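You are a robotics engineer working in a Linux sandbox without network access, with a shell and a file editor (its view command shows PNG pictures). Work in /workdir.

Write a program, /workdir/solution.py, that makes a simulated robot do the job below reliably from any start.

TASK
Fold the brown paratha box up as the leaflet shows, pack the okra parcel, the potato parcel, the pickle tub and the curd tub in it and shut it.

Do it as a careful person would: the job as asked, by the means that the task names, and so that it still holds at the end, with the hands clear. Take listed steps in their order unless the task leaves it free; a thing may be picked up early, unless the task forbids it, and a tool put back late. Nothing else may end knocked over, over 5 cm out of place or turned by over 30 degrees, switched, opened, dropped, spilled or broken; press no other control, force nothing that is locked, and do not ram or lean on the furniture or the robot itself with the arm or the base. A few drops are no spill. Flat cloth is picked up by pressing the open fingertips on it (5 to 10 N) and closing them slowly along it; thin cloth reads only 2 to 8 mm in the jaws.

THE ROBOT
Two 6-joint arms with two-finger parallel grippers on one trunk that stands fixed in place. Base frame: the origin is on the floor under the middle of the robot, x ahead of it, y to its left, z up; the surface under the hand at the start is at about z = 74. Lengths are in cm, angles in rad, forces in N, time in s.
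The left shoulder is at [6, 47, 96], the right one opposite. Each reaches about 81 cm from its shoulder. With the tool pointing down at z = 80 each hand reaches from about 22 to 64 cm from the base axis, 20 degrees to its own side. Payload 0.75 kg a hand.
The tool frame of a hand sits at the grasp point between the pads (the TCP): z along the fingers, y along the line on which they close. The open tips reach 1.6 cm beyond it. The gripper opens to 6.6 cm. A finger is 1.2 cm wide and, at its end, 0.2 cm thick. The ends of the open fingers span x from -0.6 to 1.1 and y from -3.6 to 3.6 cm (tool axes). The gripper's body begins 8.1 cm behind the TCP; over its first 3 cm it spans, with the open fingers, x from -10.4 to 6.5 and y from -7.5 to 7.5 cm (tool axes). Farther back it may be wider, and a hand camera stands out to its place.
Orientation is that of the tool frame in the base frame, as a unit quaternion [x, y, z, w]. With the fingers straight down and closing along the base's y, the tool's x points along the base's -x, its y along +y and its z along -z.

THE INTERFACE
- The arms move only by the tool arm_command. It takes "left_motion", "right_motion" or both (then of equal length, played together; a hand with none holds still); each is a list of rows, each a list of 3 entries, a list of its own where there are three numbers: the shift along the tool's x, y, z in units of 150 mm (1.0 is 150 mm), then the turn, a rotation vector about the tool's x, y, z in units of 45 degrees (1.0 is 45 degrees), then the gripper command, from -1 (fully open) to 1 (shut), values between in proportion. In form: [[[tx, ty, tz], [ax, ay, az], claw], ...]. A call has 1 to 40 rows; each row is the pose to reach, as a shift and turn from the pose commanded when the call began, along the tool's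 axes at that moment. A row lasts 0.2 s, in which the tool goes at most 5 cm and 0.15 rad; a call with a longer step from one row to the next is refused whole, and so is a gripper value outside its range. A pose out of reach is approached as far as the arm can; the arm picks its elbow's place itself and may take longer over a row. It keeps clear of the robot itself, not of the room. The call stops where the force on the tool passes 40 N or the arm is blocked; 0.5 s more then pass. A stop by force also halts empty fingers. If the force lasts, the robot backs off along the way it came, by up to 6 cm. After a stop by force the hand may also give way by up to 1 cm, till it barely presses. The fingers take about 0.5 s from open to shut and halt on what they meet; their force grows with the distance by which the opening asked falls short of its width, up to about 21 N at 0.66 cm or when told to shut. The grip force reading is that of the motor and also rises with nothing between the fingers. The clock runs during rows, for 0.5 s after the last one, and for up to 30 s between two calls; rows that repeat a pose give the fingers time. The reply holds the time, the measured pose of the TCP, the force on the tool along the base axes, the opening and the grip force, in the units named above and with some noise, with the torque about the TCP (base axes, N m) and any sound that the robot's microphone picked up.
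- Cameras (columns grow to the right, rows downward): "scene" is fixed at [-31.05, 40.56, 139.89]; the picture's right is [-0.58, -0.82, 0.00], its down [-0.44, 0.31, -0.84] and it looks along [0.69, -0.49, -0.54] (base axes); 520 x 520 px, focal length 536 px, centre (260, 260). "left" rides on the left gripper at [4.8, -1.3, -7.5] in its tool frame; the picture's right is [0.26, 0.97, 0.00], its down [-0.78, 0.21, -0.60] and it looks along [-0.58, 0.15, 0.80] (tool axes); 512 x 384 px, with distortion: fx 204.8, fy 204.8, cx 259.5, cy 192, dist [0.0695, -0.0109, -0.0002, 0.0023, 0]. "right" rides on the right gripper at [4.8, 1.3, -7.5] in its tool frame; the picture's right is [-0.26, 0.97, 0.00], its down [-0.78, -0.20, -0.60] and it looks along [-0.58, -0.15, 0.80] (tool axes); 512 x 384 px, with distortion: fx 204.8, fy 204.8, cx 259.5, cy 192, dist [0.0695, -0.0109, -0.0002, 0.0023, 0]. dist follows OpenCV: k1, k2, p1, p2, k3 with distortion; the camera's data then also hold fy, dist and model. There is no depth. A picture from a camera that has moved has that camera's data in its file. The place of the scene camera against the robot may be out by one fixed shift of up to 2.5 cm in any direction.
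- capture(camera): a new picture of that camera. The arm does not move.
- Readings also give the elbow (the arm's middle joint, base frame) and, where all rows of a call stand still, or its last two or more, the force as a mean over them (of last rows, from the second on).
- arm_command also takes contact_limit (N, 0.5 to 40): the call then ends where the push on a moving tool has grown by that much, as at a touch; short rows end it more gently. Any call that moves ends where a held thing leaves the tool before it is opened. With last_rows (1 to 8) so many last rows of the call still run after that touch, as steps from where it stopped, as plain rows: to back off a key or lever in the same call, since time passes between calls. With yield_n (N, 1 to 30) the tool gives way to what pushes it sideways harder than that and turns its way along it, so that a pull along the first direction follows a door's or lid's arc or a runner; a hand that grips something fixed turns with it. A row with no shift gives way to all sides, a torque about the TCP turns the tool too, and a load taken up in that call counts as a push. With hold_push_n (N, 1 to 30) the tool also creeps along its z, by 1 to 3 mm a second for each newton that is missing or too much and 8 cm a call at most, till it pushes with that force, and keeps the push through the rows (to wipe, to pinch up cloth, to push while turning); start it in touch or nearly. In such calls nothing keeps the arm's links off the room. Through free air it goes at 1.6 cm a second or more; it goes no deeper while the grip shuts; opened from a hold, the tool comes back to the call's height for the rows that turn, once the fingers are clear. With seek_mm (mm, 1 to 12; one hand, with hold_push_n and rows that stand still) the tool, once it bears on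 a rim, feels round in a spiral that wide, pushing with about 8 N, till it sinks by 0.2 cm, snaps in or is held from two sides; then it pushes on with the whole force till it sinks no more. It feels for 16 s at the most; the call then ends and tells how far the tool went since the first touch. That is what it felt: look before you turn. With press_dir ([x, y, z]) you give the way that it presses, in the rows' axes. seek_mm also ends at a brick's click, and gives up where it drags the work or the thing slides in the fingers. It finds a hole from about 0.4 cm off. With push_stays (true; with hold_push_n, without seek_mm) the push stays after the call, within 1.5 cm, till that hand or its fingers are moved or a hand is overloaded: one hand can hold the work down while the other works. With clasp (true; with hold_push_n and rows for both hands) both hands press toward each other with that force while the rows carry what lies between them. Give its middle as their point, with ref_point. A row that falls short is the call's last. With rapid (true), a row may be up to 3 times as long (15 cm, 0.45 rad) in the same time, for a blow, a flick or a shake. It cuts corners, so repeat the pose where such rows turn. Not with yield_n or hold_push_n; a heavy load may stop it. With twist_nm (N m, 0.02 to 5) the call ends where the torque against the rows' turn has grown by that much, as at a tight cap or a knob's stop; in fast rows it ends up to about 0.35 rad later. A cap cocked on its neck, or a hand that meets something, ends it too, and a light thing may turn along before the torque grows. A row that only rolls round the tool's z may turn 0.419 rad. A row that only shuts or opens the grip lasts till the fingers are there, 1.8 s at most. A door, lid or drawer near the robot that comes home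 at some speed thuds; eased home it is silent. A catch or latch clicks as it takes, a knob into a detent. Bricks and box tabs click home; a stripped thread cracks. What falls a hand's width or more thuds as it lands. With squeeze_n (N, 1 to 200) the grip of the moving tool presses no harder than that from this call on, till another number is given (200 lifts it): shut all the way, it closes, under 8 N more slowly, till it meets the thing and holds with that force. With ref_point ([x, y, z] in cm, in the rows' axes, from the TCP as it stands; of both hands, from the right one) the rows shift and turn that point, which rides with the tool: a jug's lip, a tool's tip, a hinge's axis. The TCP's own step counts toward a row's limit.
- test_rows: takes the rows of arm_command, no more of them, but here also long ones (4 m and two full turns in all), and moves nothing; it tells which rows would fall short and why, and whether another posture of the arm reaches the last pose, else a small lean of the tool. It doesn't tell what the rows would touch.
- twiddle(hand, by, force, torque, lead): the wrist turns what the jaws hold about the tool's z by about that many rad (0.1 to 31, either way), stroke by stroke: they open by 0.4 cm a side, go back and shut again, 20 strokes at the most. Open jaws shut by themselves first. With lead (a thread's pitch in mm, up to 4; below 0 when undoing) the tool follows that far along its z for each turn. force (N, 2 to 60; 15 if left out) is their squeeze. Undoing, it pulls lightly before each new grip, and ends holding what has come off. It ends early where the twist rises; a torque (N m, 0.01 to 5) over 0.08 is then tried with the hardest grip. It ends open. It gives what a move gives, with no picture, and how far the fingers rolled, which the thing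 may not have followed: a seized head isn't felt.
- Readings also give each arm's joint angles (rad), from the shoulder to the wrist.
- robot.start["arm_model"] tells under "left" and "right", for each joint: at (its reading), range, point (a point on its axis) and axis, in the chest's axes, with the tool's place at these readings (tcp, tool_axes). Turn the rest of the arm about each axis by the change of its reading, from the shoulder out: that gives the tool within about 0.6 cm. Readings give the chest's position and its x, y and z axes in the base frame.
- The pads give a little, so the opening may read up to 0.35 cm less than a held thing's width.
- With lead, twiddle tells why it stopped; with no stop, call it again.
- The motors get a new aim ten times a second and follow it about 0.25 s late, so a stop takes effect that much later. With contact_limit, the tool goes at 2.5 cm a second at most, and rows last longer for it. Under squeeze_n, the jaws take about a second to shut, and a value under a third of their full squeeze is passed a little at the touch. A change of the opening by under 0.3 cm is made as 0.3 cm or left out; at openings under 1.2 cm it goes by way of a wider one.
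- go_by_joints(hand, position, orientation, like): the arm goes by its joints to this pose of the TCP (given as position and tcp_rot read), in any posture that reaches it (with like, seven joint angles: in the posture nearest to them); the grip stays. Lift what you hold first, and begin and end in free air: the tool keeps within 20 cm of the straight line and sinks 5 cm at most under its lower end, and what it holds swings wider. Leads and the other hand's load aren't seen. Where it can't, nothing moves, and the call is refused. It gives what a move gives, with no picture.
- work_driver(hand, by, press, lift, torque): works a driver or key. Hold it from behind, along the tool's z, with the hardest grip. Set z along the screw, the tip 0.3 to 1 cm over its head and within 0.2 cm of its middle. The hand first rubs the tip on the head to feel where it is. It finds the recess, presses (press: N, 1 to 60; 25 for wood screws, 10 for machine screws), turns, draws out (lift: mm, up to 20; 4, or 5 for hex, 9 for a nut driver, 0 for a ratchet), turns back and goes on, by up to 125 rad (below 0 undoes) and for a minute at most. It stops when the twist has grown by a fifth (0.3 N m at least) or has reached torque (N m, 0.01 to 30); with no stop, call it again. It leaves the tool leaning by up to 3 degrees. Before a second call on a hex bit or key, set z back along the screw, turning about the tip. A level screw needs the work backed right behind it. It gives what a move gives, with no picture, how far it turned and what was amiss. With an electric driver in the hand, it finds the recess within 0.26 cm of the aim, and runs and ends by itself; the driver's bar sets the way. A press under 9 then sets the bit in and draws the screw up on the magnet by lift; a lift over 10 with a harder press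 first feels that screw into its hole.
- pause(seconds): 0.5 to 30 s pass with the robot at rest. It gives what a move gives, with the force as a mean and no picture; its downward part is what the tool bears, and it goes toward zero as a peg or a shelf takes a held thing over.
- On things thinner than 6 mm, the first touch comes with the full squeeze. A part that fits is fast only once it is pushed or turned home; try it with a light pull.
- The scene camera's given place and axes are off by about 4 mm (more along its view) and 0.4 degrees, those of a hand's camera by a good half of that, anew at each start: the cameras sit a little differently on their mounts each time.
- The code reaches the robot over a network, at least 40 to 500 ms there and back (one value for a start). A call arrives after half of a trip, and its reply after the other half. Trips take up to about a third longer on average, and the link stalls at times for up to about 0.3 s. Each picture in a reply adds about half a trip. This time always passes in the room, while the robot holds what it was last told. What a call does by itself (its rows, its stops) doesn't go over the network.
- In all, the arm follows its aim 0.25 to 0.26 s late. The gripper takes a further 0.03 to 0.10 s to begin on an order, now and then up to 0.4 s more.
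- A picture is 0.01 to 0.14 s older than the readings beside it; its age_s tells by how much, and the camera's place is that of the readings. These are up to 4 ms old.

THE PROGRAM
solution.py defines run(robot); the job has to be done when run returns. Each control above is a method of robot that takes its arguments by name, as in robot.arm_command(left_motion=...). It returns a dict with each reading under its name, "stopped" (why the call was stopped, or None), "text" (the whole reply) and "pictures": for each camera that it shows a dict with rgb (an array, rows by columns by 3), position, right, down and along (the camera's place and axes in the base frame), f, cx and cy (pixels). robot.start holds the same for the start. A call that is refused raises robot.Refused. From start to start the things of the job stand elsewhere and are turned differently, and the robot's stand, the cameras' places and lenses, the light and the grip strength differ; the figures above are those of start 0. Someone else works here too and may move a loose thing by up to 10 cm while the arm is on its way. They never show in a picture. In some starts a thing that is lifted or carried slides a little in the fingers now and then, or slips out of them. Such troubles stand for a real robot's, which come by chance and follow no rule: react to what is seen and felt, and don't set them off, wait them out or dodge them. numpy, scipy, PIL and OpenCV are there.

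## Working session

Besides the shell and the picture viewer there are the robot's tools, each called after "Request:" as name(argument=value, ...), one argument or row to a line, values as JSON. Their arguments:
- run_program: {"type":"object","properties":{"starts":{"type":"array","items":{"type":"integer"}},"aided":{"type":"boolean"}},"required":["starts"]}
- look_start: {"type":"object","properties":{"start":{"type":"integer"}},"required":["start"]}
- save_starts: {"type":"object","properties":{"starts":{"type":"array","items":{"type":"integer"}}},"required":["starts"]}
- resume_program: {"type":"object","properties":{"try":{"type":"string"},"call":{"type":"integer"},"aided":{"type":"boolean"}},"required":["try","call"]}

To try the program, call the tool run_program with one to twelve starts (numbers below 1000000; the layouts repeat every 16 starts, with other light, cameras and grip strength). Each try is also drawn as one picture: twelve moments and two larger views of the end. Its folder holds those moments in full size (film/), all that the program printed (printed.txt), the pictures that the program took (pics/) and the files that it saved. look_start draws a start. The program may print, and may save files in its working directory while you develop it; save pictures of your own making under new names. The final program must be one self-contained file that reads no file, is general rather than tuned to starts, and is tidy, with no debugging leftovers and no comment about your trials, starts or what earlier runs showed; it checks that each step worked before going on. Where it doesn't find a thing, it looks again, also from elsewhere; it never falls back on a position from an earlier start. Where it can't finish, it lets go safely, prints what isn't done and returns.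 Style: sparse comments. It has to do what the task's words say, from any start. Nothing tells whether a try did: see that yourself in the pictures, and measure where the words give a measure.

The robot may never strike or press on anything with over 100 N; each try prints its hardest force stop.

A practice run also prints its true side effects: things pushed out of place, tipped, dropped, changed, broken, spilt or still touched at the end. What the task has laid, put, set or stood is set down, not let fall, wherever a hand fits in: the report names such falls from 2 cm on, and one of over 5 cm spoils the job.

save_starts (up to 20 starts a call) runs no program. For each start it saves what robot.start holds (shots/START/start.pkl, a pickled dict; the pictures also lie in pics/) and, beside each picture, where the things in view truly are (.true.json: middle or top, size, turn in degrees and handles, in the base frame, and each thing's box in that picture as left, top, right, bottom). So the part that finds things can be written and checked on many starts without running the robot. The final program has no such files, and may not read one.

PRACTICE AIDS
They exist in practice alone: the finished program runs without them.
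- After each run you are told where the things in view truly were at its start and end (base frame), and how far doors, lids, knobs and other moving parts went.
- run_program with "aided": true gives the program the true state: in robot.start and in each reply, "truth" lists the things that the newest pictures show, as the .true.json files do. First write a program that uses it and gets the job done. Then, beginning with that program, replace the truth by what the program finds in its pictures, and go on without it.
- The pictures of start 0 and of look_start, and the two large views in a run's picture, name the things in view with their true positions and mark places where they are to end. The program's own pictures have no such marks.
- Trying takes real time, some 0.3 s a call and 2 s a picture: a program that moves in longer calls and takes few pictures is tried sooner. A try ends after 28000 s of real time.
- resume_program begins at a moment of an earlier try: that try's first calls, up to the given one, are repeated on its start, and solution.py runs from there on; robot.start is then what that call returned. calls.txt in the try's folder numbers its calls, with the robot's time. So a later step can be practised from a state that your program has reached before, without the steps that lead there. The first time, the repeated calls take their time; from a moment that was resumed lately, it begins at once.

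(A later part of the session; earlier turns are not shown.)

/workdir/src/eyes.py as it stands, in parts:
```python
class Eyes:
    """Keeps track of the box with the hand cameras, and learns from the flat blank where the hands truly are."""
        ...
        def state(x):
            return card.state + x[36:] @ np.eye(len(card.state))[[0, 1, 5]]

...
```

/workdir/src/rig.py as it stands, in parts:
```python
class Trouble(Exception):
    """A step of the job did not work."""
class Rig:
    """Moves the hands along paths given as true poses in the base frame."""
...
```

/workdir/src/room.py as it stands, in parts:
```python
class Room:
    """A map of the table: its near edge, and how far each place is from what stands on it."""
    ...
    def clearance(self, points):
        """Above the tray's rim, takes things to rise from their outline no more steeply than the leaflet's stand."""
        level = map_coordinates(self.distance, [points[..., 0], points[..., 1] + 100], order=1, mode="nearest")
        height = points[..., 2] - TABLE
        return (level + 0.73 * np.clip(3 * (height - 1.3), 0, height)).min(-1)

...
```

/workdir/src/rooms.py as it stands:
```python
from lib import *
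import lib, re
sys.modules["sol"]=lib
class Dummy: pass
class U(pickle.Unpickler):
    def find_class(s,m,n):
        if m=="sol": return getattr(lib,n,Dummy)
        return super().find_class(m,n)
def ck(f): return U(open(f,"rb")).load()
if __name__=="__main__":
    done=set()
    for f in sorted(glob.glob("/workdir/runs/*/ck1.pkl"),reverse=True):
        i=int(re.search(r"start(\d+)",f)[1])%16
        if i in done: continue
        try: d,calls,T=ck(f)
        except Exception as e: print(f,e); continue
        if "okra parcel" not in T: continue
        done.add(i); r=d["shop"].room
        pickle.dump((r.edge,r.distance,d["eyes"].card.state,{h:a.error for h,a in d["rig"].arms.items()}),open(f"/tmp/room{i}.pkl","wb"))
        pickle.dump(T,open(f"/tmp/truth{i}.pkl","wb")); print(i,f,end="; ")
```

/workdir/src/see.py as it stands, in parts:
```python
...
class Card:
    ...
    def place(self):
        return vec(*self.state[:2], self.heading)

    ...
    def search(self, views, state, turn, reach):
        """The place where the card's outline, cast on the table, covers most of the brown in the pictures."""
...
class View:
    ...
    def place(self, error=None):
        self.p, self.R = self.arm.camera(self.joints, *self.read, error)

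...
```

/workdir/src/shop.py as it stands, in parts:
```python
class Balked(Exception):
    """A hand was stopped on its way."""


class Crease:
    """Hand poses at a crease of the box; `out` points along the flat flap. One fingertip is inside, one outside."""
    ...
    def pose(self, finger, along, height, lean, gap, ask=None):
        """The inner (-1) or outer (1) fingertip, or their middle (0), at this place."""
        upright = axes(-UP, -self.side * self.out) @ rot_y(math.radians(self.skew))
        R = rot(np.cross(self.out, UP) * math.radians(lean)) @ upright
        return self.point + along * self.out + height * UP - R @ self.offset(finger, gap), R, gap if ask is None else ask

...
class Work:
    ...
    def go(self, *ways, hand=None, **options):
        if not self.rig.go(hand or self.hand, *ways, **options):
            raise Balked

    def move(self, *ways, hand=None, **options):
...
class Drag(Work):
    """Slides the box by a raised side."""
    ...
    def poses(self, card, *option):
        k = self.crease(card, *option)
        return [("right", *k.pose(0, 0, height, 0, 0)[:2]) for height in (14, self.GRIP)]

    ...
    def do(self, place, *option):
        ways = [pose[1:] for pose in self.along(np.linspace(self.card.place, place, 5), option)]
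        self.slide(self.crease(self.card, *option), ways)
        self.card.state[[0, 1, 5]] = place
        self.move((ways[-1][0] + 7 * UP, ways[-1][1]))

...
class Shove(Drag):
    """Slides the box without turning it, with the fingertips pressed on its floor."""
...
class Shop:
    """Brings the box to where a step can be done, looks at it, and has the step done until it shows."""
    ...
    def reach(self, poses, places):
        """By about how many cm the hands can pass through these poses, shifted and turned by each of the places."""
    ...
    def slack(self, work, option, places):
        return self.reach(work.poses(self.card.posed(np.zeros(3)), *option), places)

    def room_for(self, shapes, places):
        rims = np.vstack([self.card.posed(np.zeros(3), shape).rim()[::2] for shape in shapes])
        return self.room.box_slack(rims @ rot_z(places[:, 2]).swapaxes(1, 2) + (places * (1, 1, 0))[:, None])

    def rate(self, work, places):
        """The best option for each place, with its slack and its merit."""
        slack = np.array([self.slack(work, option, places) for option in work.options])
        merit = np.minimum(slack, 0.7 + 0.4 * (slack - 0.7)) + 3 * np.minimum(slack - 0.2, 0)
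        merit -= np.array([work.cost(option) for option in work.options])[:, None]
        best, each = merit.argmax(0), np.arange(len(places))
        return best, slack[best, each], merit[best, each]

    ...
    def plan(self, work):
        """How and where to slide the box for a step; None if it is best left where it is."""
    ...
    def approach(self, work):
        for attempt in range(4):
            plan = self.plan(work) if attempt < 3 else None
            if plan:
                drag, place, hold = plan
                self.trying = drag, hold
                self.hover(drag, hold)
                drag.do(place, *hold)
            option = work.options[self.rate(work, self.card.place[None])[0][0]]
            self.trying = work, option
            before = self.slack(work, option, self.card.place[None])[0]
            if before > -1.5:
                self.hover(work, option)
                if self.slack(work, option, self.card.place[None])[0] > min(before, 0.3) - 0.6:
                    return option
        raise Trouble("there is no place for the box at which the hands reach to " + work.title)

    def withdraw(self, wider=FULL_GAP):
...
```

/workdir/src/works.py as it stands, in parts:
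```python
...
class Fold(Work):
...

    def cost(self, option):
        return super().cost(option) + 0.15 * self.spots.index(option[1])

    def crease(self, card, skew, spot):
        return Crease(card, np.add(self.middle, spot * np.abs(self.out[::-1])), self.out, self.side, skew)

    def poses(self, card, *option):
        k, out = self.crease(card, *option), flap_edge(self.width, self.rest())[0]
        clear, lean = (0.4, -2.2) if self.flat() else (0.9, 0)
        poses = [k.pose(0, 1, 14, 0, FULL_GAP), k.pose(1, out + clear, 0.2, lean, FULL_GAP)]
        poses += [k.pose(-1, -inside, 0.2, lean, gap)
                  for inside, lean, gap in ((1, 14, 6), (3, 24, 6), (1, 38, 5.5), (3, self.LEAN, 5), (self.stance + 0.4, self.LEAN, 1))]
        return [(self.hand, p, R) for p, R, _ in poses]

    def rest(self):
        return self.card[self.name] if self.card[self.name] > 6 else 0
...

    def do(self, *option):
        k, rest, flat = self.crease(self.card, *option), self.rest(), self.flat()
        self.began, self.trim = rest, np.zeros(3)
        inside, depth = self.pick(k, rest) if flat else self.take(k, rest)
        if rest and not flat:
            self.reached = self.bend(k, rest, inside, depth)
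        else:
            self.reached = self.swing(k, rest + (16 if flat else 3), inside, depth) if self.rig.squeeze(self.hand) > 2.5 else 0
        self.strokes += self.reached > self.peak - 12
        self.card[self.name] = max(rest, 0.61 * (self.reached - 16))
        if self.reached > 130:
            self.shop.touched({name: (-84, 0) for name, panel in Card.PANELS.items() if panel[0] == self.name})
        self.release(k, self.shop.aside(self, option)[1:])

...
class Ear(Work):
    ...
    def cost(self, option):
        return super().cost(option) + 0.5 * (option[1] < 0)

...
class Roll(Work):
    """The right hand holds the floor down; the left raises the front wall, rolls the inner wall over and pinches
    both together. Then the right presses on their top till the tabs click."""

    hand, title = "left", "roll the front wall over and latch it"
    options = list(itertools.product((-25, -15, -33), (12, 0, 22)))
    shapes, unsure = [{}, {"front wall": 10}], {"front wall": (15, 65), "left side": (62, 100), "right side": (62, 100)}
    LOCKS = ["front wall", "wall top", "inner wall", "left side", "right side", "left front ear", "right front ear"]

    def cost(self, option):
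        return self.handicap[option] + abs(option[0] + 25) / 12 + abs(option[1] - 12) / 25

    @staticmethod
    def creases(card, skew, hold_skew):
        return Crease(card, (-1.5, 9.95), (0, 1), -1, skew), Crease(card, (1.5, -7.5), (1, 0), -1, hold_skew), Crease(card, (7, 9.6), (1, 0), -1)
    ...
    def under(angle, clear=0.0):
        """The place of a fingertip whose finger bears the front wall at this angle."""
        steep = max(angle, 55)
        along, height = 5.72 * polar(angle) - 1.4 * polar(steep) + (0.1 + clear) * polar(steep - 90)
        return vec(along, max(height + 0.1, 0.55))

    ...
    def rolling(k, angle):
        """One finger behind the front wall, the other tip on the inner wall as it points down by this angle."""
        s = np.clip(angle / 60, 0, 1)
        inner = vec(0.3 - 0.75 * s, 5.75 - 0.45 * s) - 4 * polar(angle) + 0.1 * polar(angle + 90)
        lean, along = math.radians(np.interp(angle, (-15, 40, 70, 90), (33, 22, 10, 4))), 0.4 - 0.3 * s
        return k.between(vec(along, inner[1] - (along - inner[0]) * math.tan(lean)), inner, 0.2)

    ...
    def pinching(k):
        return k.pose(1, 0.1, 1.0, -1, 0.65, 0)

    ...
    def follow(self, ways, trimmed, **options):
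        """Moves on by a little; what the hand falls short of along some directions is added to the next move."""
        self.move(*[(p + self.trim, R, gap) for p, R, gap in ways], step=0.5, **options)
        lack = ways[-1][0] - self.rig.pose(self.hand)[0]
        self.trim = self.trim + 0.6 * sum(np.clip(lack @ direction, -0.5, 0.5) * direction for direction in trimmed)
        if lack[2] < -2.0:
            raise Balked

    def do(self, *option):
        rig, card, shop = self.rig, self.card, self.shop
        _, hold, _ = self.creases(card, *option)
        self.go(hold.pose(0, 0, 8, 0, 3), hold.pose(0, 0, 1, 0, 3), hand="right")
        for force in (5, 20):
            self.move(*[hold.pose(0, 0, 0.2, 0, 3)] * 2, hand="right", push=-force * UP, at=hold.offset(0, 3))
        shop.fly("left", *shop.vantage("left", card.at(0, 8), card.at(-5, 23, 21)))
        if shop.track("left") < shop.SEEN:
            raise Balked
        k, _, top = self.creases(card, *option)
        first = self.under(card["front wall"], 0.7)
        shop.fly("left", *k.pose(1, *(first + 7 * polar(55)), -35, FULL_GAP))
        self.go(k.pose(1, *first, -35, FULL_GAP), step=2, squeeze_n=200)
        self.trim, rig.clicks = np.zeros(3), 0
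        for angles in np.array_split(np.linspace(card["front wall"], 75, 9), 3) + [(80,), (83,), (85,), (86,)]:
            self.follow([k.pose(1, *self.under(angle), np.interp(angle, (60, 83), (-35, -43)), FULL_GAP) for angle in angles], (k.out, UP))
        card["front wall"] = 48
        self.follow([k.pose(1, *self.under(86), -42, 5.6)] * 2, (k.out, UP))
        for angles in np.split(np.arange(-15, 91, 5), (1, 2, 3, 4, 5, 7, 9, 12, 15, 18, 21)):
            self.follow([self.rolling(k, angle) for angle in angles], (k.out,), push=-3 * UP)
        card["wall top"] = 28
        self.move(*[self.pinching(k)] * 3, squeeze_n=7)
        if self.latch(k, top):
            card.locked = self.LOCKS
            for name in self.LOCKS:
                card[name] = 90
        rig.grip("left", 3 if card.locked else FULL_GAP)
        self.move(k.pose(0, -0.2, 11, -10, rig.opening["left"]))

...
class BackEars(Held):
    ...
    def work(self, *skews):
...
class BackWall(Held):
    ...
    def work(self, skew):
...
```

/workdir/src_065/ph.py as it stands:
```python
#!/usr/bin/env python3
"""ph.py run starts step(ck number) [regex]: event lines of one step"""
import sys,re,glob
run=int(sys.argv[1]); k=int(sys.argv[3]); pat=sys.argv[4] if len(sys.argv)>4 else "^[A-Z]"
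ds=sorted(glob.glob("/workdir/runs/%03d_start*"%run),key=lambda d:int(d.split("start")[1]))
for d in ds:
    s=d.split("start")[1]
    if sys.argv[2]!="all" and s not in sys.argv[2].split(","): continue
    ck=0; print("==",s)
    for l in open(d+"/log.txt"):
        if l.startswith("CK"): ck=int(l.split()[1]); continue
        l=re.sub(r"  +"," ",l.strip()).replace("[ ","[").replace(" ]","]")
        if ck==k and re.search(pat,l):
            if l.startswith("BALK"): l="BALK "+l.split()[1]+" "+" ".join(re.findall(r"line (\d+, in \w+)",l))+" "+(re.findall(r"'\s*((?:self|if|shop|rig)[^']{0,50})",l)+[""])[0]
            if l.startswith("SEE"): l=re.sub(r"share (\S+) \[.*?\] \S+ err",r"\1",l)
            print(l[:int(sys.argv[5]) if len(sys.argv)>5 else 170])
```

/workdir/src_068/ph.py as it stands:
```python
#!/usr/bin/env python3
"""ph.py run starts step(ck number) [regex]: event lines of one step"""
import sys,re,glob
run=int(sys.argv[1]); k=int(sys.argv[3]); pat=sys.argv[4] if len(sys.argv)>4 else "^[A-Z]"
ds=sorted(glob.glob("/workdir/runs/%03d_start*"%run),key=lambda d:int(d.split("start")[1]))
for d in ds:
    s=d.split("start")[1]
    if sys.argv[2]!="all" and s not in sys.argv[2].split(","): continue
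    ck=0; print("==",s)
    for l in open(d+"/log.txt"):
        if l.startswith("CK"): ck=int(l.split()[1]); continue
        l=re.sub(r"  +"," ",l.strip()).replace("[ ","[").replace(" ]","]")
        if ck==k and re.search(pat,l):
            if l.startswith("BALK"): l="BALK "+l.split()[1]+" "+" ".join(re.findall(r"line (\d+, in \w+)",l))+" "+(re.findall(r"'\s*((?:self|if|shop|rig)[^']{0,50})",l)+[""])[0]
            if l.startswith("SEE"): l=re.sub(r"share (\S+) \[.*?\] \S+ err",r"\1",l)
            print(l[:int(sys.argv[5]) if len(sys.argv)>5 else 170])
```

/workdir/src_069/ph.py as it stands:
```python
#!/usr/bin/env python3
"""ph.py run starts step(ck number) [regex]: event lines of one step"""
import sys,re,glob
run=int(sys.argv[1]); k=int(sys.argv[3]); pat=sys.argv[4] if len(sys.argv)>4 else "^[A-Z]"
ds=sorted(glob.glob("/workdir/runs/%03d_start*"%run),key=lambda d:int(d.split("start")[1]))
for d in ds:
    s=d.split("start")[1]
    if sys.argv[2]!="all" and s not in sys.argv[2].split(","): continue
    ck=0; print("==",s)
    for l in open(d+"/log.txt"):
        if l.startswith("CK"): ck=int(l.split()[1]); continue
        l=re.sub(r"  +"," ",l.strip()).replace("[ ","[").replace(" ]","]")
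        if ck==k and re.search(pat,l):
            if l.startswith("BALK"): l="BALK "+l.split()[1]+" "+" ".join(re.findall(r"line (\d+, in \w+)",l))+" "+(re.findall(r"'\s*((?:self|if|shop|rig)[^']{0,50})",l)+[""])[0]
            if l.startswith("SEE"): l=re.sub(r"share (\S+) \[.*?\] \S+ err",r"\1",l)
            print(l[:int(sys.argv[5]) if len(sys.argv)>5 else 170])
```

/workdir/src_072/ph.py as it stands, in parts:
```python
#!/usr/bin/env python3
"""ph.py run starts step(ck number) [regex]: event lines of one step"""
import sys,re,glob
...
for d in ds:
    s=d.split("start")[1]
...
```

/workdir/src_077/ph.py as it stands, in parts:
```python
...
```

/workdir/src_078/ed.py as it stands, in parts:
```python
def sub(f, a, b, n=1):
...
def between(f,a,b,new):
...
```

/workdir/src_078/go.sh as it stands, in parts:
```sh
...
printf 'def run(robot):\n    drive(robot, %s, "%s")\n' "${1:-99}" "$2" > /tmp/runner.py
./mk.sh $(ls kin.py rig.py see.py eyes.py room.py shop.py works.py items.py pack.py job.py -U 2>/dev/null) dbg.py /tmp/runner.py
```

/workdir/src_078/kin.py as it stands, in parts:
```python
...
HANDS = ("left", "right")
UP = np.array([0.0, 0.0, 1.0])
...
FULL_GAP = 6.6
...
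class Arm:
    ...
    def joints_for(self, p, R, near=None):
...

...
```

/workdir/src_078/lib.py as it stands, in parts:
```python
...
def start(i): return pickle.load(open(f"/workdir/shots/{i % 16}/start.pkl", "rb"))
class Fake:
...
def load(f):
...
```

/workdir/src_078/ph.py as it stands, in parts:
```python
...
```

```bash
cd /workdir/src; cat > q1.py <<'EOF'
from lib import *
i=3
rig=Rig(Fake(i)); E=Eyes(rig); room=Room.__new__(Room); room.edge,room.distance,E.card.state,err=pickle.load(open(f'/tmp/room{i}.pkl','rb'))
for h in HANDS: rig.arms[h].error=err[h]
shop=Shop(rig,E,room); card=E.card; shop.slides=Drag(shop),Shove(shop)
for n,a in {"left side":87,"right side":79,"left front ear":70,"right front ear":74,"left back ear":68,"right back ear":66,"front wall":14,"inner wall":83}.items(): card[n]=a
w=Roll(shop)
card.state[[0,1,5]]=31,-22.7,math.radians(-7)
print("edge",room.edge)
o=w.options[shop.rate(w,card.place[None])[0][0]]; print(o)
for h,p,R in w.poses(card,*o):
    pts=p+room.HAND@R.T
    print(h,p,"arm %.1f"%rig.arms[h].slack(p,R,True),"clear %.1f"%(room.clearance(pts)-0.5), rig.arms[h].joints_for(p,R)[0])
for hd in (-20,-15,-10,-7,-4,0,5):
    print("heading",hd)
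    P=np.array([(x,y,math.radians(hd)) for y in np.arange(-26,-19,1.5) for x in range(28,38)])
    s=shop.rate(w,P)[1].reshape(-1,10); r=shop.room_for(w.shapes,P).reshape(-1,10)
    for y,a,b in zip(np.arange(-26,-19,1.5),s,r): print("  %5.1f"%y," ".join("%4.1f"%v for v in a)," | "," ".join("%4.1f"%v for v in b))
card.state[[0,1,5]]=33,-32,math.radians(10)
pl=shop.plan(w); print(pl[1]*(1,1,57.3),pl[2], shop.rate(w,pl[1][None]))
EOF
python3 q1.py
```

```text
edge 18.0
(-33, 12)
right [ 31.55 -30.55  90.54] arm 5.5 clear 30.8 [ 0.45 -0.12  2.26  0.27  0.88  2.04]
right [ 31.55 -30.55  75.74] arm 0.6 clear 19.8 [0.45 0.32 2.38 0.56 0.35 1.7 ]
right [ 39.84 -14.52  84.34] arm 5.4 clear 12.0 [0.62 0.8  1.14 0.39 1.59 2.28]
right [ 39.84 -14.52  80.84] arm 4.6 clear 9.4 [0.62 0.85 1.16 0.39 1.52 2.25]
left [31.08 -9.04 77.91] arm 0.1 clear 3.7 [ 1.24  0.8   1.53 -1.44  0.31  2.63]
left [ 30.62 -12.72  81.91] arm -0.2 clear 9.3 [ 1.26  0.79  1.44 -1.47  0.28  2.72]
left [ 30.56 -13.22  81.1 ] arm 1.8 clear 8.9 [ 1.28  0.85  1.29 -0.9   0.45  2.07]
left [ 30.53 -13.52  77.9 ] arm 1.5 clear 5.9 [ 1.3   0.98  1.08 -0.72  0.67  1.8 ]
left [ 30.62 -12.73  77.06] arm 0.2 clear 5.0 [ 1.33  1.17  0.68 -0.61  1.11  1.48]
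left [ 30.61 -12.82  76.8 ] arm -0.9 clear 5.0 [ 1.33  1.25  0.53 -0.6   1.22  1.41]
heading -20
  -26.0 -2.0 -2.2 -2.0 -2.1 -2.1 -2.1 -2.1 -2.1 -2.1 -2.4  |  -3.7 -2.7 -1.7 -0.7  0.3  1.3  2.3  2.1  2.1  1.8
  -24.5 -1.9 -1.9 -1.9 -1.9 -1.9 -2.0 -2.2 -2.1 -2.1 -2.1  |  -3.7 -2.7 -1.7 -0.7  0.3  1.3  1.2  0.7  0.6  0.5
  -23.0 -1.4 -1.2 -0.9 -1.4 -1.9 -1.9 -1.9 -1.9 -1.9 -2.1  |  -3.7 -2.7 -1.7 -0.7  0.3  0.4  0.2 -0.5 -0.9 -0.9
  -21.5 -0.8 -1.5 -1.2 -1.0 -0.8 -1.2 -2.0 -2.6 -2.2 -2.2  |  -3.7 -2.7 -1.7 -0.7 -1.0 -1.1 -1.1 -1.3 -1.7 -2.1
  -20.0  0.9  0.4 -0.6 -1.2 -1.1 -2.0 -2.2 -2.1 -2.5 -2.8  |  -3.7 -2.7 -1.7 -1.5 -1.6 -2.1 -1.8 -2.2 -2.5 -2.8
heading -15
  -26.0 -2.2 -2.1 -2.1 -2.1 -2.1 -2.1 -2.1 -2.1 -2.1 -2.5  |  -3.1 -2.1 -1.1 -0.1  0.9  1.9  2.9  2.5  2.1  2.0
  -24.5 -1.5 -1.6 -1.9 -1.9 -1.9 -2.2 -2.1 -2.0 -2.1 -2.1  |  -3.1 -2.1 -1.1 -0.1  0.9  1.5  1.5  1.4  0.8  0.5
  -23.0 -1.6 -1.6 -1.7 -1.9 -1.9 -1.9 -1.9 -1.9 -1.9 -2.2  |  -3.1 -2.1 -1.1 -0.1  0.4  0.0  0.0 -0.1 -0.2 -1.0
  -21.5 -0.7 -1.3 -1.6 -1.6 -1.7 -1.4 -1.2 -1.7 -2.2 -2.3  |  -3.1 -2.1 -1.1 -0.4 -0.5 -1.0 -1.5 -1.4 -1.6 -1.5
  -20.0  0.1  0.4  0.3 -0.1 -0.8 -1.8 -1.6 -2.4 -2.3 -2.3  |  -3.1 -2.1 -1.9 -1.9 -1.9 -2.0 -2.2 -2.2 -2.3 -2.2
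heading -10
  -26.0 -2.1 -2.1 -2.1 -2.1 -2.1 -2.1 -2.2 -2.5 -2.8 -2.0  |  -2.5 -1.5 -0.5  0.5  1.5  2.5  2.8  2.7  2.7  2.3
  -24.5 -1.9 -1.9 -1.9 -1.9 -2.2 -2.1 -2.1 -2.2 -2.1 -2.1  |  -2.5 -1.5 -0.5  0.5  1.5  1.6  1.3  1.2  1.2  1.0
  -23.0 -1.4 -0.6 -0.8 -0.9 -1.1 -1.5 -1.9 -1.9 -2.1 -2.1  |  -2.5 -1.5 -0.5  0.4  0.4  0.4 -0.1 -0.3 -0.3 -0.3
  -21.5 -0.7 -0.7 -0.8 -1.0 -1.2 -1.4 -1.6 -1.9 -1.9 -1.9  |  -2.5 -1.5 -0.7 -1.1 -1.1 -1.0 -1.0 -1.6 -1.8 -1.5
  -20.0 -0.8 -0.6 -0.4 -0.2 -0.5 -1.2 -1.6 -1.7 -2.2 -2.5  |  -2.5 -1.5 -1.8 -1.9 -2.1 -1.8 -2.1 -2.2 -2.4 -2.1
heading -7
  -26.0 -2.1 -2.1 -2.1 -2.1 -2.1 -2.3 -2.5 -2.8 -3.1 -3.4  |  -2.2 -1.2 -0.2  0.8  1.8  2.8  2.8  2.6  2.6  2.6
  -24.5 -1.9 -1.9 -1.9 -2.2 -2.1 -2.1 -2.1 -2.1 -2.1 -2.1  |  -2.2 -1.2 -0.2  0.8  1.6  1.6  1.4  1.1  1.1  1.1
  -23.0 -1.5 -1.0 -1.0 -1.3 -1.9 -1.9 -1.9 -1.9 -2.2 -2.1  |  -2.2 -1.2 -0.2  0.1  0.1  0.1  0.1 -0.4 -0.4 -0.4
  -21.5 -1.1 -1.0 -0.1 -0.3 -0.5 -0.7 -0.8 -1.0 -1.2 -1.9  |  -2.2 -1.2 -0.9 -0.9 -1.4 -1.4 -1.2 -1.2 -1.8 -1.9
  -20.0 -1.4 -1.0 -0.2 -0.4 -0.6 -0.7 -0.9 -1.1 -1.6 -2.4  |  -2.2 -2.1 -1.9 -2.1 -2.1 -2.2 -2.1 -2.2 -2.4 -2.5
heading -4
  -26.0 -2.2 -2.1 -2.1 -2.2 -2.4 -2.7 -2.9 -3.2 -3.5 -3.8  |  -1.8 -0.8  0.2  1.2  2.2  2.8  2.8  2.6  2.5  2.5
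  -24.5 -1.9 -2.0 -2.2 -2.1 -2.1 -2.0 -2.1 -2.1 -2.1 -2.3  |  -1.8 -0.8  0.2  1.2  1.3  1.3  1.3  1.2  1.0  1.0
  -23.0 -1.6 -1.5 -1.9 -1.9 -1.9 -1.9 -1.9 -2.2 -2.1 -2.1  |  -1.8 -0.8  0.1  0.1 -0.2 -0.2 -0.2 -0.1 -0.5 -0.5
  -21.5 -1.1 -1.2 -0.5 -0.0 -0.3 -0.6 -0.9 -1.4 -1.9 -1.9  |  -1.8 -1.4 -1.4 -1.1 -1.1 -1.7 -1.6 -1.4 -1.3 -2.0
  -20.0 -1.3 -1.4 -0.5  0.3  0.2 -0.0 -0.2 -0.4 -1.0 -1.8  |  -1.8 -2.2 -2.1 -2.1 -2.1 -2.4 -2.2 -2.2 -2.1 -2.5
heading 0
  -26.0 -2.7 -2.3 -2.7 -2.9 -3.1 -3.3 -3.5 -3.8 -4.1 -2.2  |  -1.2 -0.2  0.8  1.8  2.5  2.5  2.5  2.5  2.5  2.5
  -24.5 -2.3 -2.2 -2.1 -2.1 -2.1 -2.1 -2.1 -2.3 -2.6 -2.9  |  -1.2 -0.2  0.8  1.0  1.0  1.0  1.0  1.0  1.0  1.0
  -23.0 -1.6 -1.9 -1.9 -1.9 -1.9 -2.0 -2.3 -2.1 -2.1 -2.2  |  -1.2 -0.5 -0.5 -0.5 -0.5 -0.5 -0.5 -0.5 -0.5 -0.5
  -21.5 -1.1 -0.6 -1.0 -0.8 -1.1 -1.5 -1.9 -1.9 -1.9 -1.9  |  -1.2 -1.1 -2.0 -1.9 -1.6 -1.5 -2.0 -1.9 -1.6 -1.5
  -20.0 -1.1 -0.5 -0.6 -0.3  0.5  0.3  0.0 -0.2 -0.6 -1.1  |  -1.6 -2.0 -2.5 -2.5 -2.3 -2.2 -2.5 -2.5 -2.3 -2.2
heading 5
  -26.0 -2.9 -3.6 -3.1 -2.1 -4.0 -4.2 -2.2 -2.2 -2.2 -2.2  |  -1.8 -0.8  0.2  1.2  1.8  1.8  2.0  2.2  2.2  2.2
  -24.5 -2.3 -2.1 -2.3 -2.1 -2.5 -2.7 -3.0 -3.2 -3.5 -3.7  |  -1.8 -0.8  0.2  0.3  0.3  0.3  0.6  0.7  0.7  0.7
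  -23.0 -1.9 -1.9 -1.9 -2.1 -2.1 -2.1 -2.1 -2.1 -2.1 -2.3  |  -1.8 -0.8 -0.7 -1.1 -1.2 -1.1 -0.5 -0.8 -0.8 -0.8
  -21.5 -1.6 -1.6 -1.6 -1.6 -1.6 -1.9 -1.9 -1.9 -2.0 -2.1  |  -1.8 -1.1 -1.5 -1.9 -2.2 -1.7 -2.0 -1.8 -2.1 -1.5
  -20.0 -1.5 -1.6 -1.0 -0.2 -0.5 -0.7 -1.0 -1.4 -1.6 -1.9  |  -1.8 -1.6 -2.2 -2.6 -2.9 -2.6 -2.6 -2.5 -2.7 -2.3
[ 30.   -21.5   -8.02] (0, 0, 1) (array([6]), array([-0.37]), array([-2.76]))
```

```bash
cd /workdir/src; ./ph.py 78 all 4 'SEE.*fw' 60 2>/dev/null | head -0; for d in /workdir/runs/078_start*; do echo -n "${d##*start}: "; awk '/^CK 4/,/^CK 5/' $d/log.txt | grep -o ' fw=[0-9-]*/[0-9-]*' | tr -d '\n'; echo -n " | "; awk '/^CK 5/,/^CK 6/' $d/log.txt | grep -o ' fw=[0-9-]*/[0-9-]*' | head -4 | tr -d '\n'; echo; done; awk '/^CK 5/,/^CK 6/' /workdir/runs/078_start51/log.txt | grep -E '^(PLAN|SEE)' | cut -c1-170 | head; for d in /workdir/runs/078_start*; do echo -n "${d##*start}: "; awk '/^CK 5/,/^CK 6/' $d/log.txt | grep PLAN | tail -1 | cut -c44-140; done
```

```text
48:  fw=17/19 fw=18/19 fw=25/26 fw=24/26 |  fw=24/16 fw=17/16 fw=90/90 fw=90/90
50:  fw=17/20 fw=17/20 fw=26/28 fw=26/28 |  fw=25/18 fw=19/18 fw=90/90 fw=90/90
51:  fw=18/19 fw=18/19 fw=28/31 fw=28/31 |  fw=28/20 fw=28/20 fw=28/20 fw=20/20
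52:  fw=18/18 fw=18/18 fw=26/27 fw=25/27 |  fw=19/20 fw=90/90 fw=90/90
53:  fw=19/19 fw=18/19 fw=25/26 fw=24/26 |  fw=18/18 fw=90/90 fw=90/90
55:  fw=17/20 fw=17/20 fw=27/28 fw=25/28 |  fw=25/17 fw=29/17 fw=24/18 fw=18/18
56:  fw=18/18 fw=17/18 fw=27/26 fw=24/26 |  fw=24/14 fw=13/14 fw=90/90 fw=90/90
57:  fw=16/19 fw=17/19 fw=29/29 fw=27/29 |  fw=26/18 fw=18/18 fw=48/50 fw=52/50
58:  fw=16/18 fw=15/18 fw=23/25 fw=22/25 fw=24/28 fw=25/28 |  fw=25/16 fw=15/16 fw=90/90 fw=90/90
60:  fw=17/18 fw=17/18 fw=27/27 fw=26/27 |  fw=25/18 fw=18/18 fw=90/90 fw=90/90
62:  fw=18/18 fw=17/18 fw=22/24 fw=22/24 |  fw=22/15 fw=14/15 fw=90/90 fw=90/90
63:  fw=18/20 fw=18/20 fw=28/27 fw=24/27 |  fw=24/18 fw=19/19 fw=90/90 fw=90/90
PLAN 414 roll the front wall over and latch it here (-25, 12) slack -14.0 room 5.5 -> [ 34.   -21.5  -16.04] (0, 0, 1)
SEE 416 r3 share 1.00 [ 39.79 -46.73] 7 err [-0.21 -0.63] -0.2 
SEE 425 r1 share 0.99 [ 33.93 -21.87] -15 err [ 0.03 -0.57] -0.9 fw=28/20 ls=88/87 lfe=69/77
PLAN 425 roll the front wall over and latch it here (-25, 12) slack -1.6 room 1.5 -> [ 31.   -21.5   -4.01] (0, 0, 1)
SEE 427 r2 share 0.97 [ 33.82 -21.88] -14 err [-0.08 -0.58] -0.5 fw=28/20 ls=89/87 lfe=70/77
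SEE 440 r1 share 0.99 [ 30.92 -21.26] -3 err [ 0.12 -0.56] -0.3 fw=28/20 ls=89/88 lfe=70/78
SEE 447 l1 share 0.89 [ 30.83 -20.86] -3 err [ 0.03 -0.16] 0.2 fw=20/20 ls=89/88 lfe=70/78 rs=76/76
SEE 487 r1 share 0.97 [ 30.77 -21.13] -3 err [ 0.07 -0.53] -1.3 fw=90/90 ls=90/90 rs=90/90
SEE 489 r2 share 0.99 [ 30.8  -21.13] -3 err [ 0.1  -0.53] -1.3 fw=90/90 ls=90/90 rs=90/90
48:  it here (-33, 12) slack -5.7 room 5.3 -> [ 36.   -17.   -28.08] (0, 0, 1)
50:  it here (-25, 12) slack -2.5 room 6.9 -> [ 32. -20.   0.] (0, 0, 1)
51:  it here (-25, 12) slack -1.6 room 1.5 -> [ 31.   -21.5   -4.01] (0, 0, 1)
52:  it here (-33, 12) slack -3.4 room 11.0 -> [ 38.   -18.5  -24.07] (0, 0, 1)
53:  it here (-33, 12) slack -4.9 room 6.1 -> [ 37.   -18.5  -24.07] (0, 0, 1)
55:  it here (-15, 12) slack -1.1 room 5.0 -> [ 33.   -18.5    8.02] (0, 0, 1)
56:  it here (-15, 12) slack -2.1 room 6.5 -> [ 37.   -18.5  -24.07] (0, 0, 1)
57:  it here (-33, 12) slack 1.1 room 3.3
58:  it here (-33, 12) slack -2.5 room 3.8 -> [ 37.   -18.5  -24.07] (0, 0, 1)
60:  it here (-25, 12) slack -2.3 room 5.4 -> [ 37.   -18.5  -24.07] (0, 0, 1)
62:  it here (-25, 12) slack -2.2 room 6.5 -> [ 37.   -18.5  -24.07] (0, 0, 1)
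63:  it here (-33, 12) slack -2.0 room 5.8 -> [ 37.   -17.   -28.08] (0, 0, 1)
```

```bash
cd /workdir/src; cat > q2.py <<'EOF'
from rooms import *
def setups(layout):
    seen=set()
    for f in sorted(glob.glob("/workdir/runs/*/ck1.pkl"),reverse=True):
        n=int(re.search(r"start(\d+)",f)[1])
        if n%16!=layout or n in seen: continue
        try: d,calls,T=ck(f)
        except Exception as e: continue
        seen.add(n)
        rig=Rig(Fake(layout)); E=Eyes(rig); room=Room.__new__(Room); room.edge,room.distance=d["shop"].room.edge,d["shop"].room.distance
        E.card.state=d["eyes"].card.state.copy()
        for h in HANDS: rig.arms[h].error=d["rig"].arms[h].error
        shop=Shop(rig,E,room); shop.slides=Drag(shop),Shove(shop)
        yield n,shop
def folded(card):
    for n,a in {"left side":87,"right side":79,"left front ear":70,"right front ear":74,"left back ear":68,"right back ear":66,"front wall":24,"inner wall":83}.items(): card[n]=a
class Roll2(Roll):
    @staticmethod
    def creases(card, skew, hold_skew, spot, skew2):
        return Crease(card, (spot, 9.95), (0, 1), -1, skew), Crease(card, (1.5, -7.5), (1, 0), -1, hold_skew), Crease(card, (7, 9.6), (1, 0), -1), Crease(card, (spot, 9.95), (0, 1), -1, skew2)
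    def poses(self, card, *option):
        k, hold, top, k2 = self.creases(card, *option)
        left = [k.pose(1, *self.under(angle, 0.7), lean, FULL_GAP) for angle, lean in ((18, -35), (86, -43))]
        left += [self.rolling(kk, angle) for kk,angle in ((k,-15), (k,40), (k2,90))] + [self.pinching(k2)]
        right = [hold.pose(0, 0, height, 0, 3) for height in (15, 0.2)] + [top.pose(0, 0, height, -30, 0) for height in (9, 5.5)]
        return [("right", p, R) for p, R, _ in right] + [("left", p, R) for p, R, _ in left]
if __name__=="__main__":
  for n,shop in setups(int(sys.argv[1])):
    folded(shop.card); w=Roll2(shop)
    P=np.mgrid[27:42:1.0,-27:-16:0.5,-0.7:0.36:0.07].reshape(3,-1).T
    room=shop.room_for(Roll.shapes,P); P,room=P[room>-2.5],room[room>-2.5]
    print(n)
    for name,opts in dict(base=[(s,h,-1.5,s) for s in (-25,-15,-33) for h in (12,0,22)],
                          spot=[(s,h,-3.5,s) for s in (-25,-15,-33) for h in (12,0,22)],
                          two=[(s,h,-1.5,t) for s in (-25,-15) for t in (-33,-40) for h in (12,0,22)],
                          both=[(s,h,-3.5,t) for s in (-25,-15) for t in (-33,-40) for h in (12,0,22)]).items():
        S=np.array([shop.slack(w,o,P) for o in opts]); s=S.max(0)
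        out=[]
        for r in (1,0,-1,-2):
            k=np.where(room>r,s,-9).argmax(); out.append("r>%d: %4.1f %s"%(r,s[k],np.round(P[k]*(1,1,57.3))))
        print("  %5s"%name,*out, opts[S[:,k].argmax()],sep="  ")
EOF
python3 q2.py 3; python3 q2.py 2 | head -6;  python3 q2.py 1 | head -6
```

```text
51
   base  r>1: -1.5 [ 32. -24. -12.]  r>0: -1.0 [ 33. -24. -32.]  r>-1: -0.3 [ 30. -22.  -8.]  r>-2:  0.4 [ 31. -21.  -4.]  (-33, 12, -1.5, -33)
   spot  r>1: -1.1 [ 34. -25. -28.]  r>0: -0.3 [ 33. -25. -32.]  r>-1:  0.2 [ 31. -21. -20.]  r>-2:  1.0 [ 30. -20. -20.]  (-15, 0, -3.5, -15)
    two  r>1: -0.3 [ 33. -24. -20.]  r>0:  0.4 [ 32. -23. -16.]  r>-1:  0.9 [ 31. -22. -16.]  r>-2:  1.1 [ 30. -23. -20.]  (-15, 0, -1.5, -40)
   both  r>1:  0.4 [ 33. -24. -20.]  r>0:  1.1 [ 32. -22. -16.]  r>-1:  1.3 [ 31. -23. -20.]  r>-2:  1.3 [ 31. -23. -20.]  (-15, 0, -3.5, -33)
35
   base  r>1: -1.6 [ 32. -24. -12.]  r>0: -0.9 [ 33. -24. -28.]  r>-1: -0.3 [ 30. -22.  -8.]  r>-2:  0.4 [ 30. -20. -16.]  (-15, 0, -1.5, -15)
   spot  r>1: -1.0 [ 34. -25. -28.]  r>0: -0.3 [ 33. -25. -32.]  r>-1:  0.1 [ 31. -21. -20.]  r>-2:  1.0 [ 30. -20. -20.]  (-15, 0, -3.5, -15)
    two  r>1: -0.4 [ 33. -24. -20.]  r>0:  0.3 [ 31. -22. -12.]  r>-1:  0.9 [ 31. -22. -16.]  r>-2:  1.1 [ 30. -22. -16.]  (-15, 0, -1.5, -33)
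   both  r>1:  0.3 [ 34. -25. -28.]  r>0:  1.1 [ 32. -22. -16.]  r>-1:  1.2 [ 31. -23. -20.]  r>-2:  1.2 [ 31. -23. -20.]  (-15, 0, -3.5, -33)
19
   base  r>1: -1.6 [ 32. -24. -12.]  r>0: -0.5 [ 33. -24. -32.]  r>-1: -0.2 [ 32. -24. -32.]  r>-2:  0.7 [ 30. -20. -16.]  (-15, 0, -1.5, -15)
   spot  r>1: -1.0 [ 34. -25. -28.]  r>0: -0.2 [ 34. -24. -32.]  r>-1:  0.7 [ 31. -20. -20.]  r>-2:  1.2 [ 30. -20. -20.]  (-15, 0, -3.5, -15)
    two  r>1: -0.4 [ 33. -24. -20.]  r>0:  0.7 [ 32. -22. -16.]  r>-1:  1.2 [ 31. -21. -16.]  r>-2:  1.4 [ 30. -22. -20.]  (-15, 0, -1.5, -33)
   both  r>1:  0.7 [ 33. -24. -20.]  r>0:  1.2 [ 32. -23. -20.]  r>-1:  1.8 [ 31. -22. -20.]  r>-2:  1.8 [ 31. -22. -20.]  (-15, 0, -3.5, -33)
3
   base  r>1: -1.5 [ 32. -23.  -8.]  r>0: -0.4 [ 33. -23. -32.]  r>-1:  0.4 [ 31. -21.  -4.]  r>-2:  0.8 [ 30. -20. -16.]  (-15, 0, -1.5, -15)
   spot  r>1: -0.4 [ 32. -23.  -8.]  r>0: -0.0 [ 33. -22. -24.]  r>-1:  0.7 [ 32. -20. -16.]  r>-2:  1.2 [ 30. -20. -20.]  (-15, 0, -3.5, -15)
    two  r>1:  0.3 [ 32. -22. -12.]  r>0:  0.9 [ 32. -22. -16.]  r>-1:  1.3 [ 31. -22. -16.]  r>-2:  1.4 [ 30. -22. -20.]  (-15, 0, -1.5, -33)
   both  r>1:  1.0 [ 33. -23. -16.]  r>0:  1.4 [ 32. -22. -20.]  r>-1:  1.7 [ 31. -22. -20.]  r>-2:  1.7 [ 31. -22. -20.]  (-15, 0, -3.5, -33)
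50
   base  r>1: -0.7 [ 31. -22.  -4.]  r>0:  0.4 [ 31. -21.  -4.]  r>-1:  0.4 [ 31. -21.  -4.]  r>-2:  0.4 [ 31. -21.  -4.]  (-33, 12, -1.5, -33)
   spot  r>1: -0.3 [ 32. -22.  -4.]  r>0:  0.3 [ 33. -21.  -4.]  r>-1:  0.3 [ 33. -21.  -4.]  r>-2:  0.3 [ 33. -21.  -4.]  (-33, 12, -3.5, -33)
    two  r>1: -0.1 [ 34. -24. -32.]  r>0:  0.2 [ 33. -24. -32.]  r>-1:  0.4 [ 32. -24. -36.]  r>-2:  0.6 [ 31. -23. -40.]  (-25, 0, -1.5, -40)
   both  r>1:  0.3 [ 34. -24. -40.]  r>0:  0.5 [ 33. -25. -36.]  r>-1:  0.7 [ 32. -24. -40.]  r>-2:  0.7 [ 32. -24. -40.]  (-25, 0, -3.5, -40)
34
1
   base  r>1: -0.2 [ 36. -21. -40.]  r>0:  0.5 [ 37. -20. -36.]  r>-1:  0.9 [ 38. -18. -36.]  r>-2:  0.9 [ 38. -18. -36.]  (-33, 0, -1.5, -33)
   spot  r>1:  0.8 [ 36. -22. -40.]  r>0:  0.9 [ 37. -21. -40.]  r>-1:  0.9 [ 38. -20. -40.]  r>-2:  1.0 [ 39. -20. -40.]  (-33, 0, -3.5, -33)
    two  r>1:  0.8 [ 34. -22. -32.]  r>0:  1.2 [ 33. -22. -36.]  r>-1:  1.5 [ 38. -19. -32.]  r>-2:  1.6 [ 37. -20. -32.]  (-25, 0, -1.5, -40)
   both  r>1:  1.3 [ 34. -23. -36.]  r>0:  1.8 [ 37. -20. -36.]  r>-1:  1.8 [ 37. -20. -36.]  r>-2:  1.8 [ 37. -20. -36.]  (-25, 0, -3.5, -40)
```

```bash
cd /workdir/src; cp -r /workdir/src /workdir/src_082; PYTHONPATH=.:$PYTHONPATH python3 - <<'EOF'
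from ed import *
f="works.py"
sub(f,'''    options = list(itertools.product((-25, -15, -33), (12, 0, 22)))
    shapes, unsure = [{}, {"front wall": 10}]''','''    options = list(itertools.product(((-25, -25), (-15, -15), (-33, -33), (-15, -33)), (-1.5, -3.5), (12, 0, 22)))
    shapes, unsure = [{}, {"front wall": 10}]''')
between(f,'''    def cost(self, option):
        return self.handicap[option] + abs(option[0] + 25) / 12''','''    @staticmethod
    def under(''','''    def cost(self, option):
        (first, last), spot, hold_skew = option
        return self.handicap[option] + abs(last + 25) / 12 + (first - last) / 45 + abs(spot + 1.5) / 5 + abs(hold_skew - 12) / 25

    @staticmethod
    def wall(card, skews, spot, angle=0):
        """The crease of the front wall; the hand may slant further along it while the inner wall comes down."""
        return Crease(card, (spot, 9.95), (0, 1), -1, np.interp(angle, (40, 90), skews))

    @staticmethod
    def rests(card, hold_skew):
        """Where the right hand presses: on the floor and on the top of the wall."""
        return Crease(card, (1.5, -7.5), (1, 0), -1, hold_skew), Crease(card, (7, 9.6), (1, 0), -1)

''')
EOF
cat ed.py; grep -n "def under" -B22 -A3 works.py | head -50
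```

```text
def sub(f, a, b, n=1):
    s=open(f).read(); assert s.count(a)>=1, (f,a); assert n==0 or s.count(a)==n, (f,a,s.count(a)); open(f,"w").write(s.replace(a,b))
def between(f,a,b,new):
    s=open(f).read(); i=s.index(a); j=s.index(b,i) if b else len(s); open(f,"w").write(s[:i]+new+s[j:])
238-    both together. Then the right presses on their top till the tabs click."""
239-
240-    hand, title = "left", "roll the front wall over and latch it"
241-    options = list(itertools.product(((-25, -25), (-15, -15), (-33, -33), (-15, -33)), (-1.5, -3.5), (12, 0, 22)))
242-    shapes, unsure = [{}, {"front wall": 10}], {"front wall": (15, 65), "left side": (62, 100), "right side": (62, 100)}
243-    LOCKS = ["front wall", "wall top", "inner wall", "left side", "right side", "left front ear", "right front ear"]
244-
245-    def cost(self, option):
246-        (first, last), spot, hold_skew = option
247-        return self.handicap[option] + abs(last + 25) / 12 + (first - last) / 45 + abs(spot + 1.5) / 5 + abs(hold_skew - 12) / 25
248-
249-    @staticmethod
250-    def wall(card, skews, spot, angle=0):
251-        """The crease of the front wall; the hand may slant further along it while the inner wall comes down."""
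252-        return Crease(card, (spot, 9.95), (0, 1), -1, np.interp(angle, (40, 90), skews))
253-
254-    @staticmethod
255-    def rests(card, hold_skew):
256-        """Where the right hand presses: on the floor and on the top of the wall."""
257-        return Crease(card, (1.5, -7.5), (1, 0), -1, hold_skew), Crease(card, (7, 9.6), (1, 0), -1)
258-
259-    @staticmethod
260:    def under(angle, clear=0.0):
261-        """The place of a fingertip whose finger bears the front wall at this angle."""
262-        steep = max(angle, 55)
263-        along, height = 5.72 * polar(angle) - 1.4 * polar(steep) + (0.1 + clear) * polar(steep - 90)
```

```bash
cd /workdir/src; PYTHONPATH=.:$PYTHONPATH python3 - <<'EOF'
from ed import *
f="works.py"
sub(f,'''    def poses(self, card, *option):
        k, hold, top = self.creases(card, *option)
        left = [k.pose(1, *self.under(angle, 0.7), lean, FULL_GAP) for angle, lean in ((18, -35), (86, -43))]
        left += [self.rolling(k, angle) for angle in (-15, 40, 90)] + [self.pinching(k)]
''','''    def poses(self, card, skews, spot, hold_skew):
        k, (hold, top) = self.wall(card, skews, spot), self.rests(card, hold_skew)
        left = [k.pose(1, *self.under(angle, 0.7), lean, FULL_GAP) for angle, lean in ((18, -35), (86, -43))]
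        left += [self.rolling(self.wall(card, skews, spot, angle), angle) for angle in (-15, 40, 90)]
        left += [self.pinching(self.wall(card, skews, spot, 90))]
''')
sub(f,'''    def do(self, *option):
        rig, card, shop = self.rig, self.card, self.shop
        _, hold, _ = self.creases(card, *option)
''','''    def do(self, skews, spot, hold_skew):
        rig, card, shop = self.rig, self.card, self.shop
        hold, _ = self.rests(card, hold_skew)
''')
sub(f,'''        k, _, top = self.creases(card, *option)
''','''        k, (_, top) = self.wall(card, skews, spot), self.rests(card, hold_skew)
''')
sub(f,'''            self.follow([self.rolling(k, angle) for angle in angles], (k.out,), push=-3 * UP)
        card["wall top"] = 28
''','''            self.follow([self.rolling(self.wall(card, skews, spot, angle), angle) for angle in angles], (k.out,), push=-3 * UP)
        k, card["wall top"] = self.wall(card, skews, spot, 90), 28
''')
f="shop.py"
sub(f,'''        raise Trouble("there is no place for the box at which the hands reach to " + work.title)
''','''        raise Balked
''')
sub(f,'''    """A hand was stopped on its way."""''','''    """A hand was stopped on its way, or does not reach."""''')
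EOF
time python3 t11.py 0,1,2,3,4,5,6,7,8,9,10,11,12,13,14,15 > /tmp/t11.txt 2>&1; grep -vE "route|sides [0-9]" /tmp/t11.txt | grep -E "^[0-9]|latch|LIMIT|Error|Trouble" | cut -c1-130
```

```text
0 [ 30.36 -18.79 -36.29]
    wall over and latch it ((-33, -33), -1.5, 12) slack -2.1 room 4.4 -> [ 35. -14. -28.] (0, 0, 1) 2.5s
1 [ 32.27 -30.     5.96]
    wall over and latch it ((-33, -33), -1.5, 12) slack -2.0 room 3.5 -> [ 34. -23. -40.] (0, 0, 1) 1.7s
2 [ 35.1  -36.95   3.1 ]
    wall over and latch it ((-25, -25), -1.5, 12) slack -2.1 room 4.3 -> [ 30. -22.  -4.] (0, 0, 1) 1.7s
3 [ 36.25 -30.09  12.96]
    wall over and latch it ((-25, -25), -1.5, 12) slack -2.2 room 1.4 -> [ 31. -23. -16.] (0, 0, 1) 1.4s
4 [ 42.93 -26.03  -5.75]
    wall over and latch it ((-25, -25), -1.5, 12) slack -4.9 room 9.0 -> [ 38. -18. -24.] (0, 0, 1) 3.1s
5 [ 49.74 -27.38   9.23]
    wall over and latch it ((-25, -25), -1.5, 12) slack -4.0 room 9.1 -> [ 33. -18.   8.] (0, 0, 1) 2.7s
6 [ 38.21 -13.09  -7.53]
    wall over and latch it ((-33, -33), -1.5, 12) slack -2.1 room 3.9 -> [ 36. -17. -28.] (0, 0, 1) 1.9s
7 [ 33.47 -26.11 -24.95]
    wall over and latch it ((-25, -25), -1.5, 12) slack -2.5 room 6.2 -> [ 36. -22. -16.] (0, 0, 1) 2.0s
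8 [ 42.38 -11.55 -15.53]
    wall over and latch it ((-25, -25), -1.5, 12) slack -2.8 room 10.1 -> [ 37. -18. -24.] (0, 0, 1) 3.4s
9 [ 26.98 -28.64 -14.  ]
    wall over and latch it ((-25, -25), -1.5, 12) slack -2.3 room 3.5 -> [ 34. -20. -24.] (0, 0, 1) 1.6s
10 [ 33.74 -27.69 -28.02]
    wall over and latch it ((-15, -15), -1.5, 12) slack -2.1 room 4.3 -> [ 37. -18. -24.] (0, 0, 1) 1.9s
11 [ 41.83 -17.56   0.99]
    wall over and latch it ((-25, -25), -1.5, 12) slack -6.2 room 9.4 -> [ 37. -17. -28.] (0, 0, 1) 3.2s
12 [ 28.11  -9.99 -16.13]
    wall over and latch it ((-15, -15), -1.5, 12) slack -2.9 room 4.5 -> [ 35. -17. -32.] (0, 0, 1) 2.3s
13 [ 39.91 -15.19  10.06]
    wall over and latch it ((-33, -33), -1.5, 12) slack -2.2 room 4.8 -> [ 37. -17. -28.] (0, 0, 1) 2.6s
14 [ 33.02 -23.42   7.45]
    wall over and latch it ((-25, -25), -1.5, 12) slack -2.3 room 5.1 -> [ 37. -18. -24.] (0, 0, 1) 2.4s
15 [ 34.76 -20.26   4.77]
    wall over and latch it ((-25, -25), -3.5, 12) slack -2.1 room 4.5 -> [ 36. -16. -28.] (0, 0, 1) 2.1s
real	4m15.991s
user	3m58.815s
sys	0m17.093s
```

```bash
cd /workdir/src; grep -vE "route|sides [0-9]" /tmp/t11.txt | grep -E "^[0-9]|slack" | grep -v -- "->" | awk '/^[0-9]/{printf "\n%s:", $1; next} {gsub(/ +/," "); printf " |%s", $0}' | cut -c1-420; cat > q3.py <<'EOF'
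from q2 import *
import lib
for L in (3,2,1,7):
  for n,shop in list(setups(L))[:4]:
    folded(shop.card); w=Roll(shop); shop.card.state[[0,1,5]]=36,-35,0.0
    pl=shop.plan(w); P=pl[1]; b,s,m=shop.rate(w,P[None])
    rng=np.random.default_rng(0); Q=P+rng.normal(size=(60,3))*(0.4,0.4,0.02); S=shop.rate(w,Q)[1]
    print(L,n,P*(1,1,57.3),w.options[b[0]],"slack %.1f room %.1f  perturbed min %.1f"%(s[0],shop.room_for(w.shapes,P[None])[0],S.min()))
EOF
python3 q3.py
```

```text
0:
1:
2:
3:
4:
5:
6: | fold the left side (0, 2) slack 0.3 room 1.7 0.1s | old the right lid wing (10, 0) slack 0.2 room 4.2 0.1s
7:
8:
9:
10:
11: | raise the back wall (-25, -12) slack 0.1 room 12.3 0.1s
12:
13:
14:
15: | old the right lid wing (20, 2) slack 0.2 room 3.8 0.1s
3 51 [ 32.   -23.   -12.03] ((-15, -33), -3.5, 12) slack 0.2 room 0.7  perturbed min -0.8
3 35 [ 32.   -23.   -12.03] ((-15, -33), -3.5, 12) slack 0.2 room 0.7  perturbed min -0.8
3 19 [ 32.   -23.   -12.03] ((-15, -33), -3.5, 12) slack 0.2 room 0.7  perturbed min -0.8
3 3 [ 32.   -23.   -12.03] ((-15, -33), -3.5, 12) slack 0.3 room 1.2  perturbed min -0.7
2 50 [ 32.   -21.5   -4.01] ((-33, -33), -3.5, 12) slack 0.1 room 0.7  perturbed min -0.8
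2 34 [ 32.   -21.5   -4.01] ((-33, -33), -3.5, 12) slack 0.2 room 0.7  perturbed min -0.8
2 2 [ 32.   -21.5   -4.01] ((-33, -33), -3.5, 12) slack 0.2 room 1.0  perturbed min -0.8
2 18 [ 32.   -21.5   -4.01] ((-33, -33), -3.5, 12) slack 0.2 room 0.7  perturbed min -0.8
1 1 [ 36.   -21.5  -40.11] ((-33, -33), -3.5, 0) slack 0.8 room 1.5  perturbed min 0.1
7 55 [ 36.   -21.5  -16.04] ((-15, -33), -3.5, 12) slack 0.8 room 4.2  perturbed min 0.0
7 23 [ 35.   -20.   -12.03] ((-15, -33), -1.5, 12) slack 0.8 room 2.9  perturbed min 0.2
7 7 [ 36.   -21.5  -16.04] ((-15, -33), -3.5, 12) slack 0.7 room 4.2  perturbed min -0.0
```

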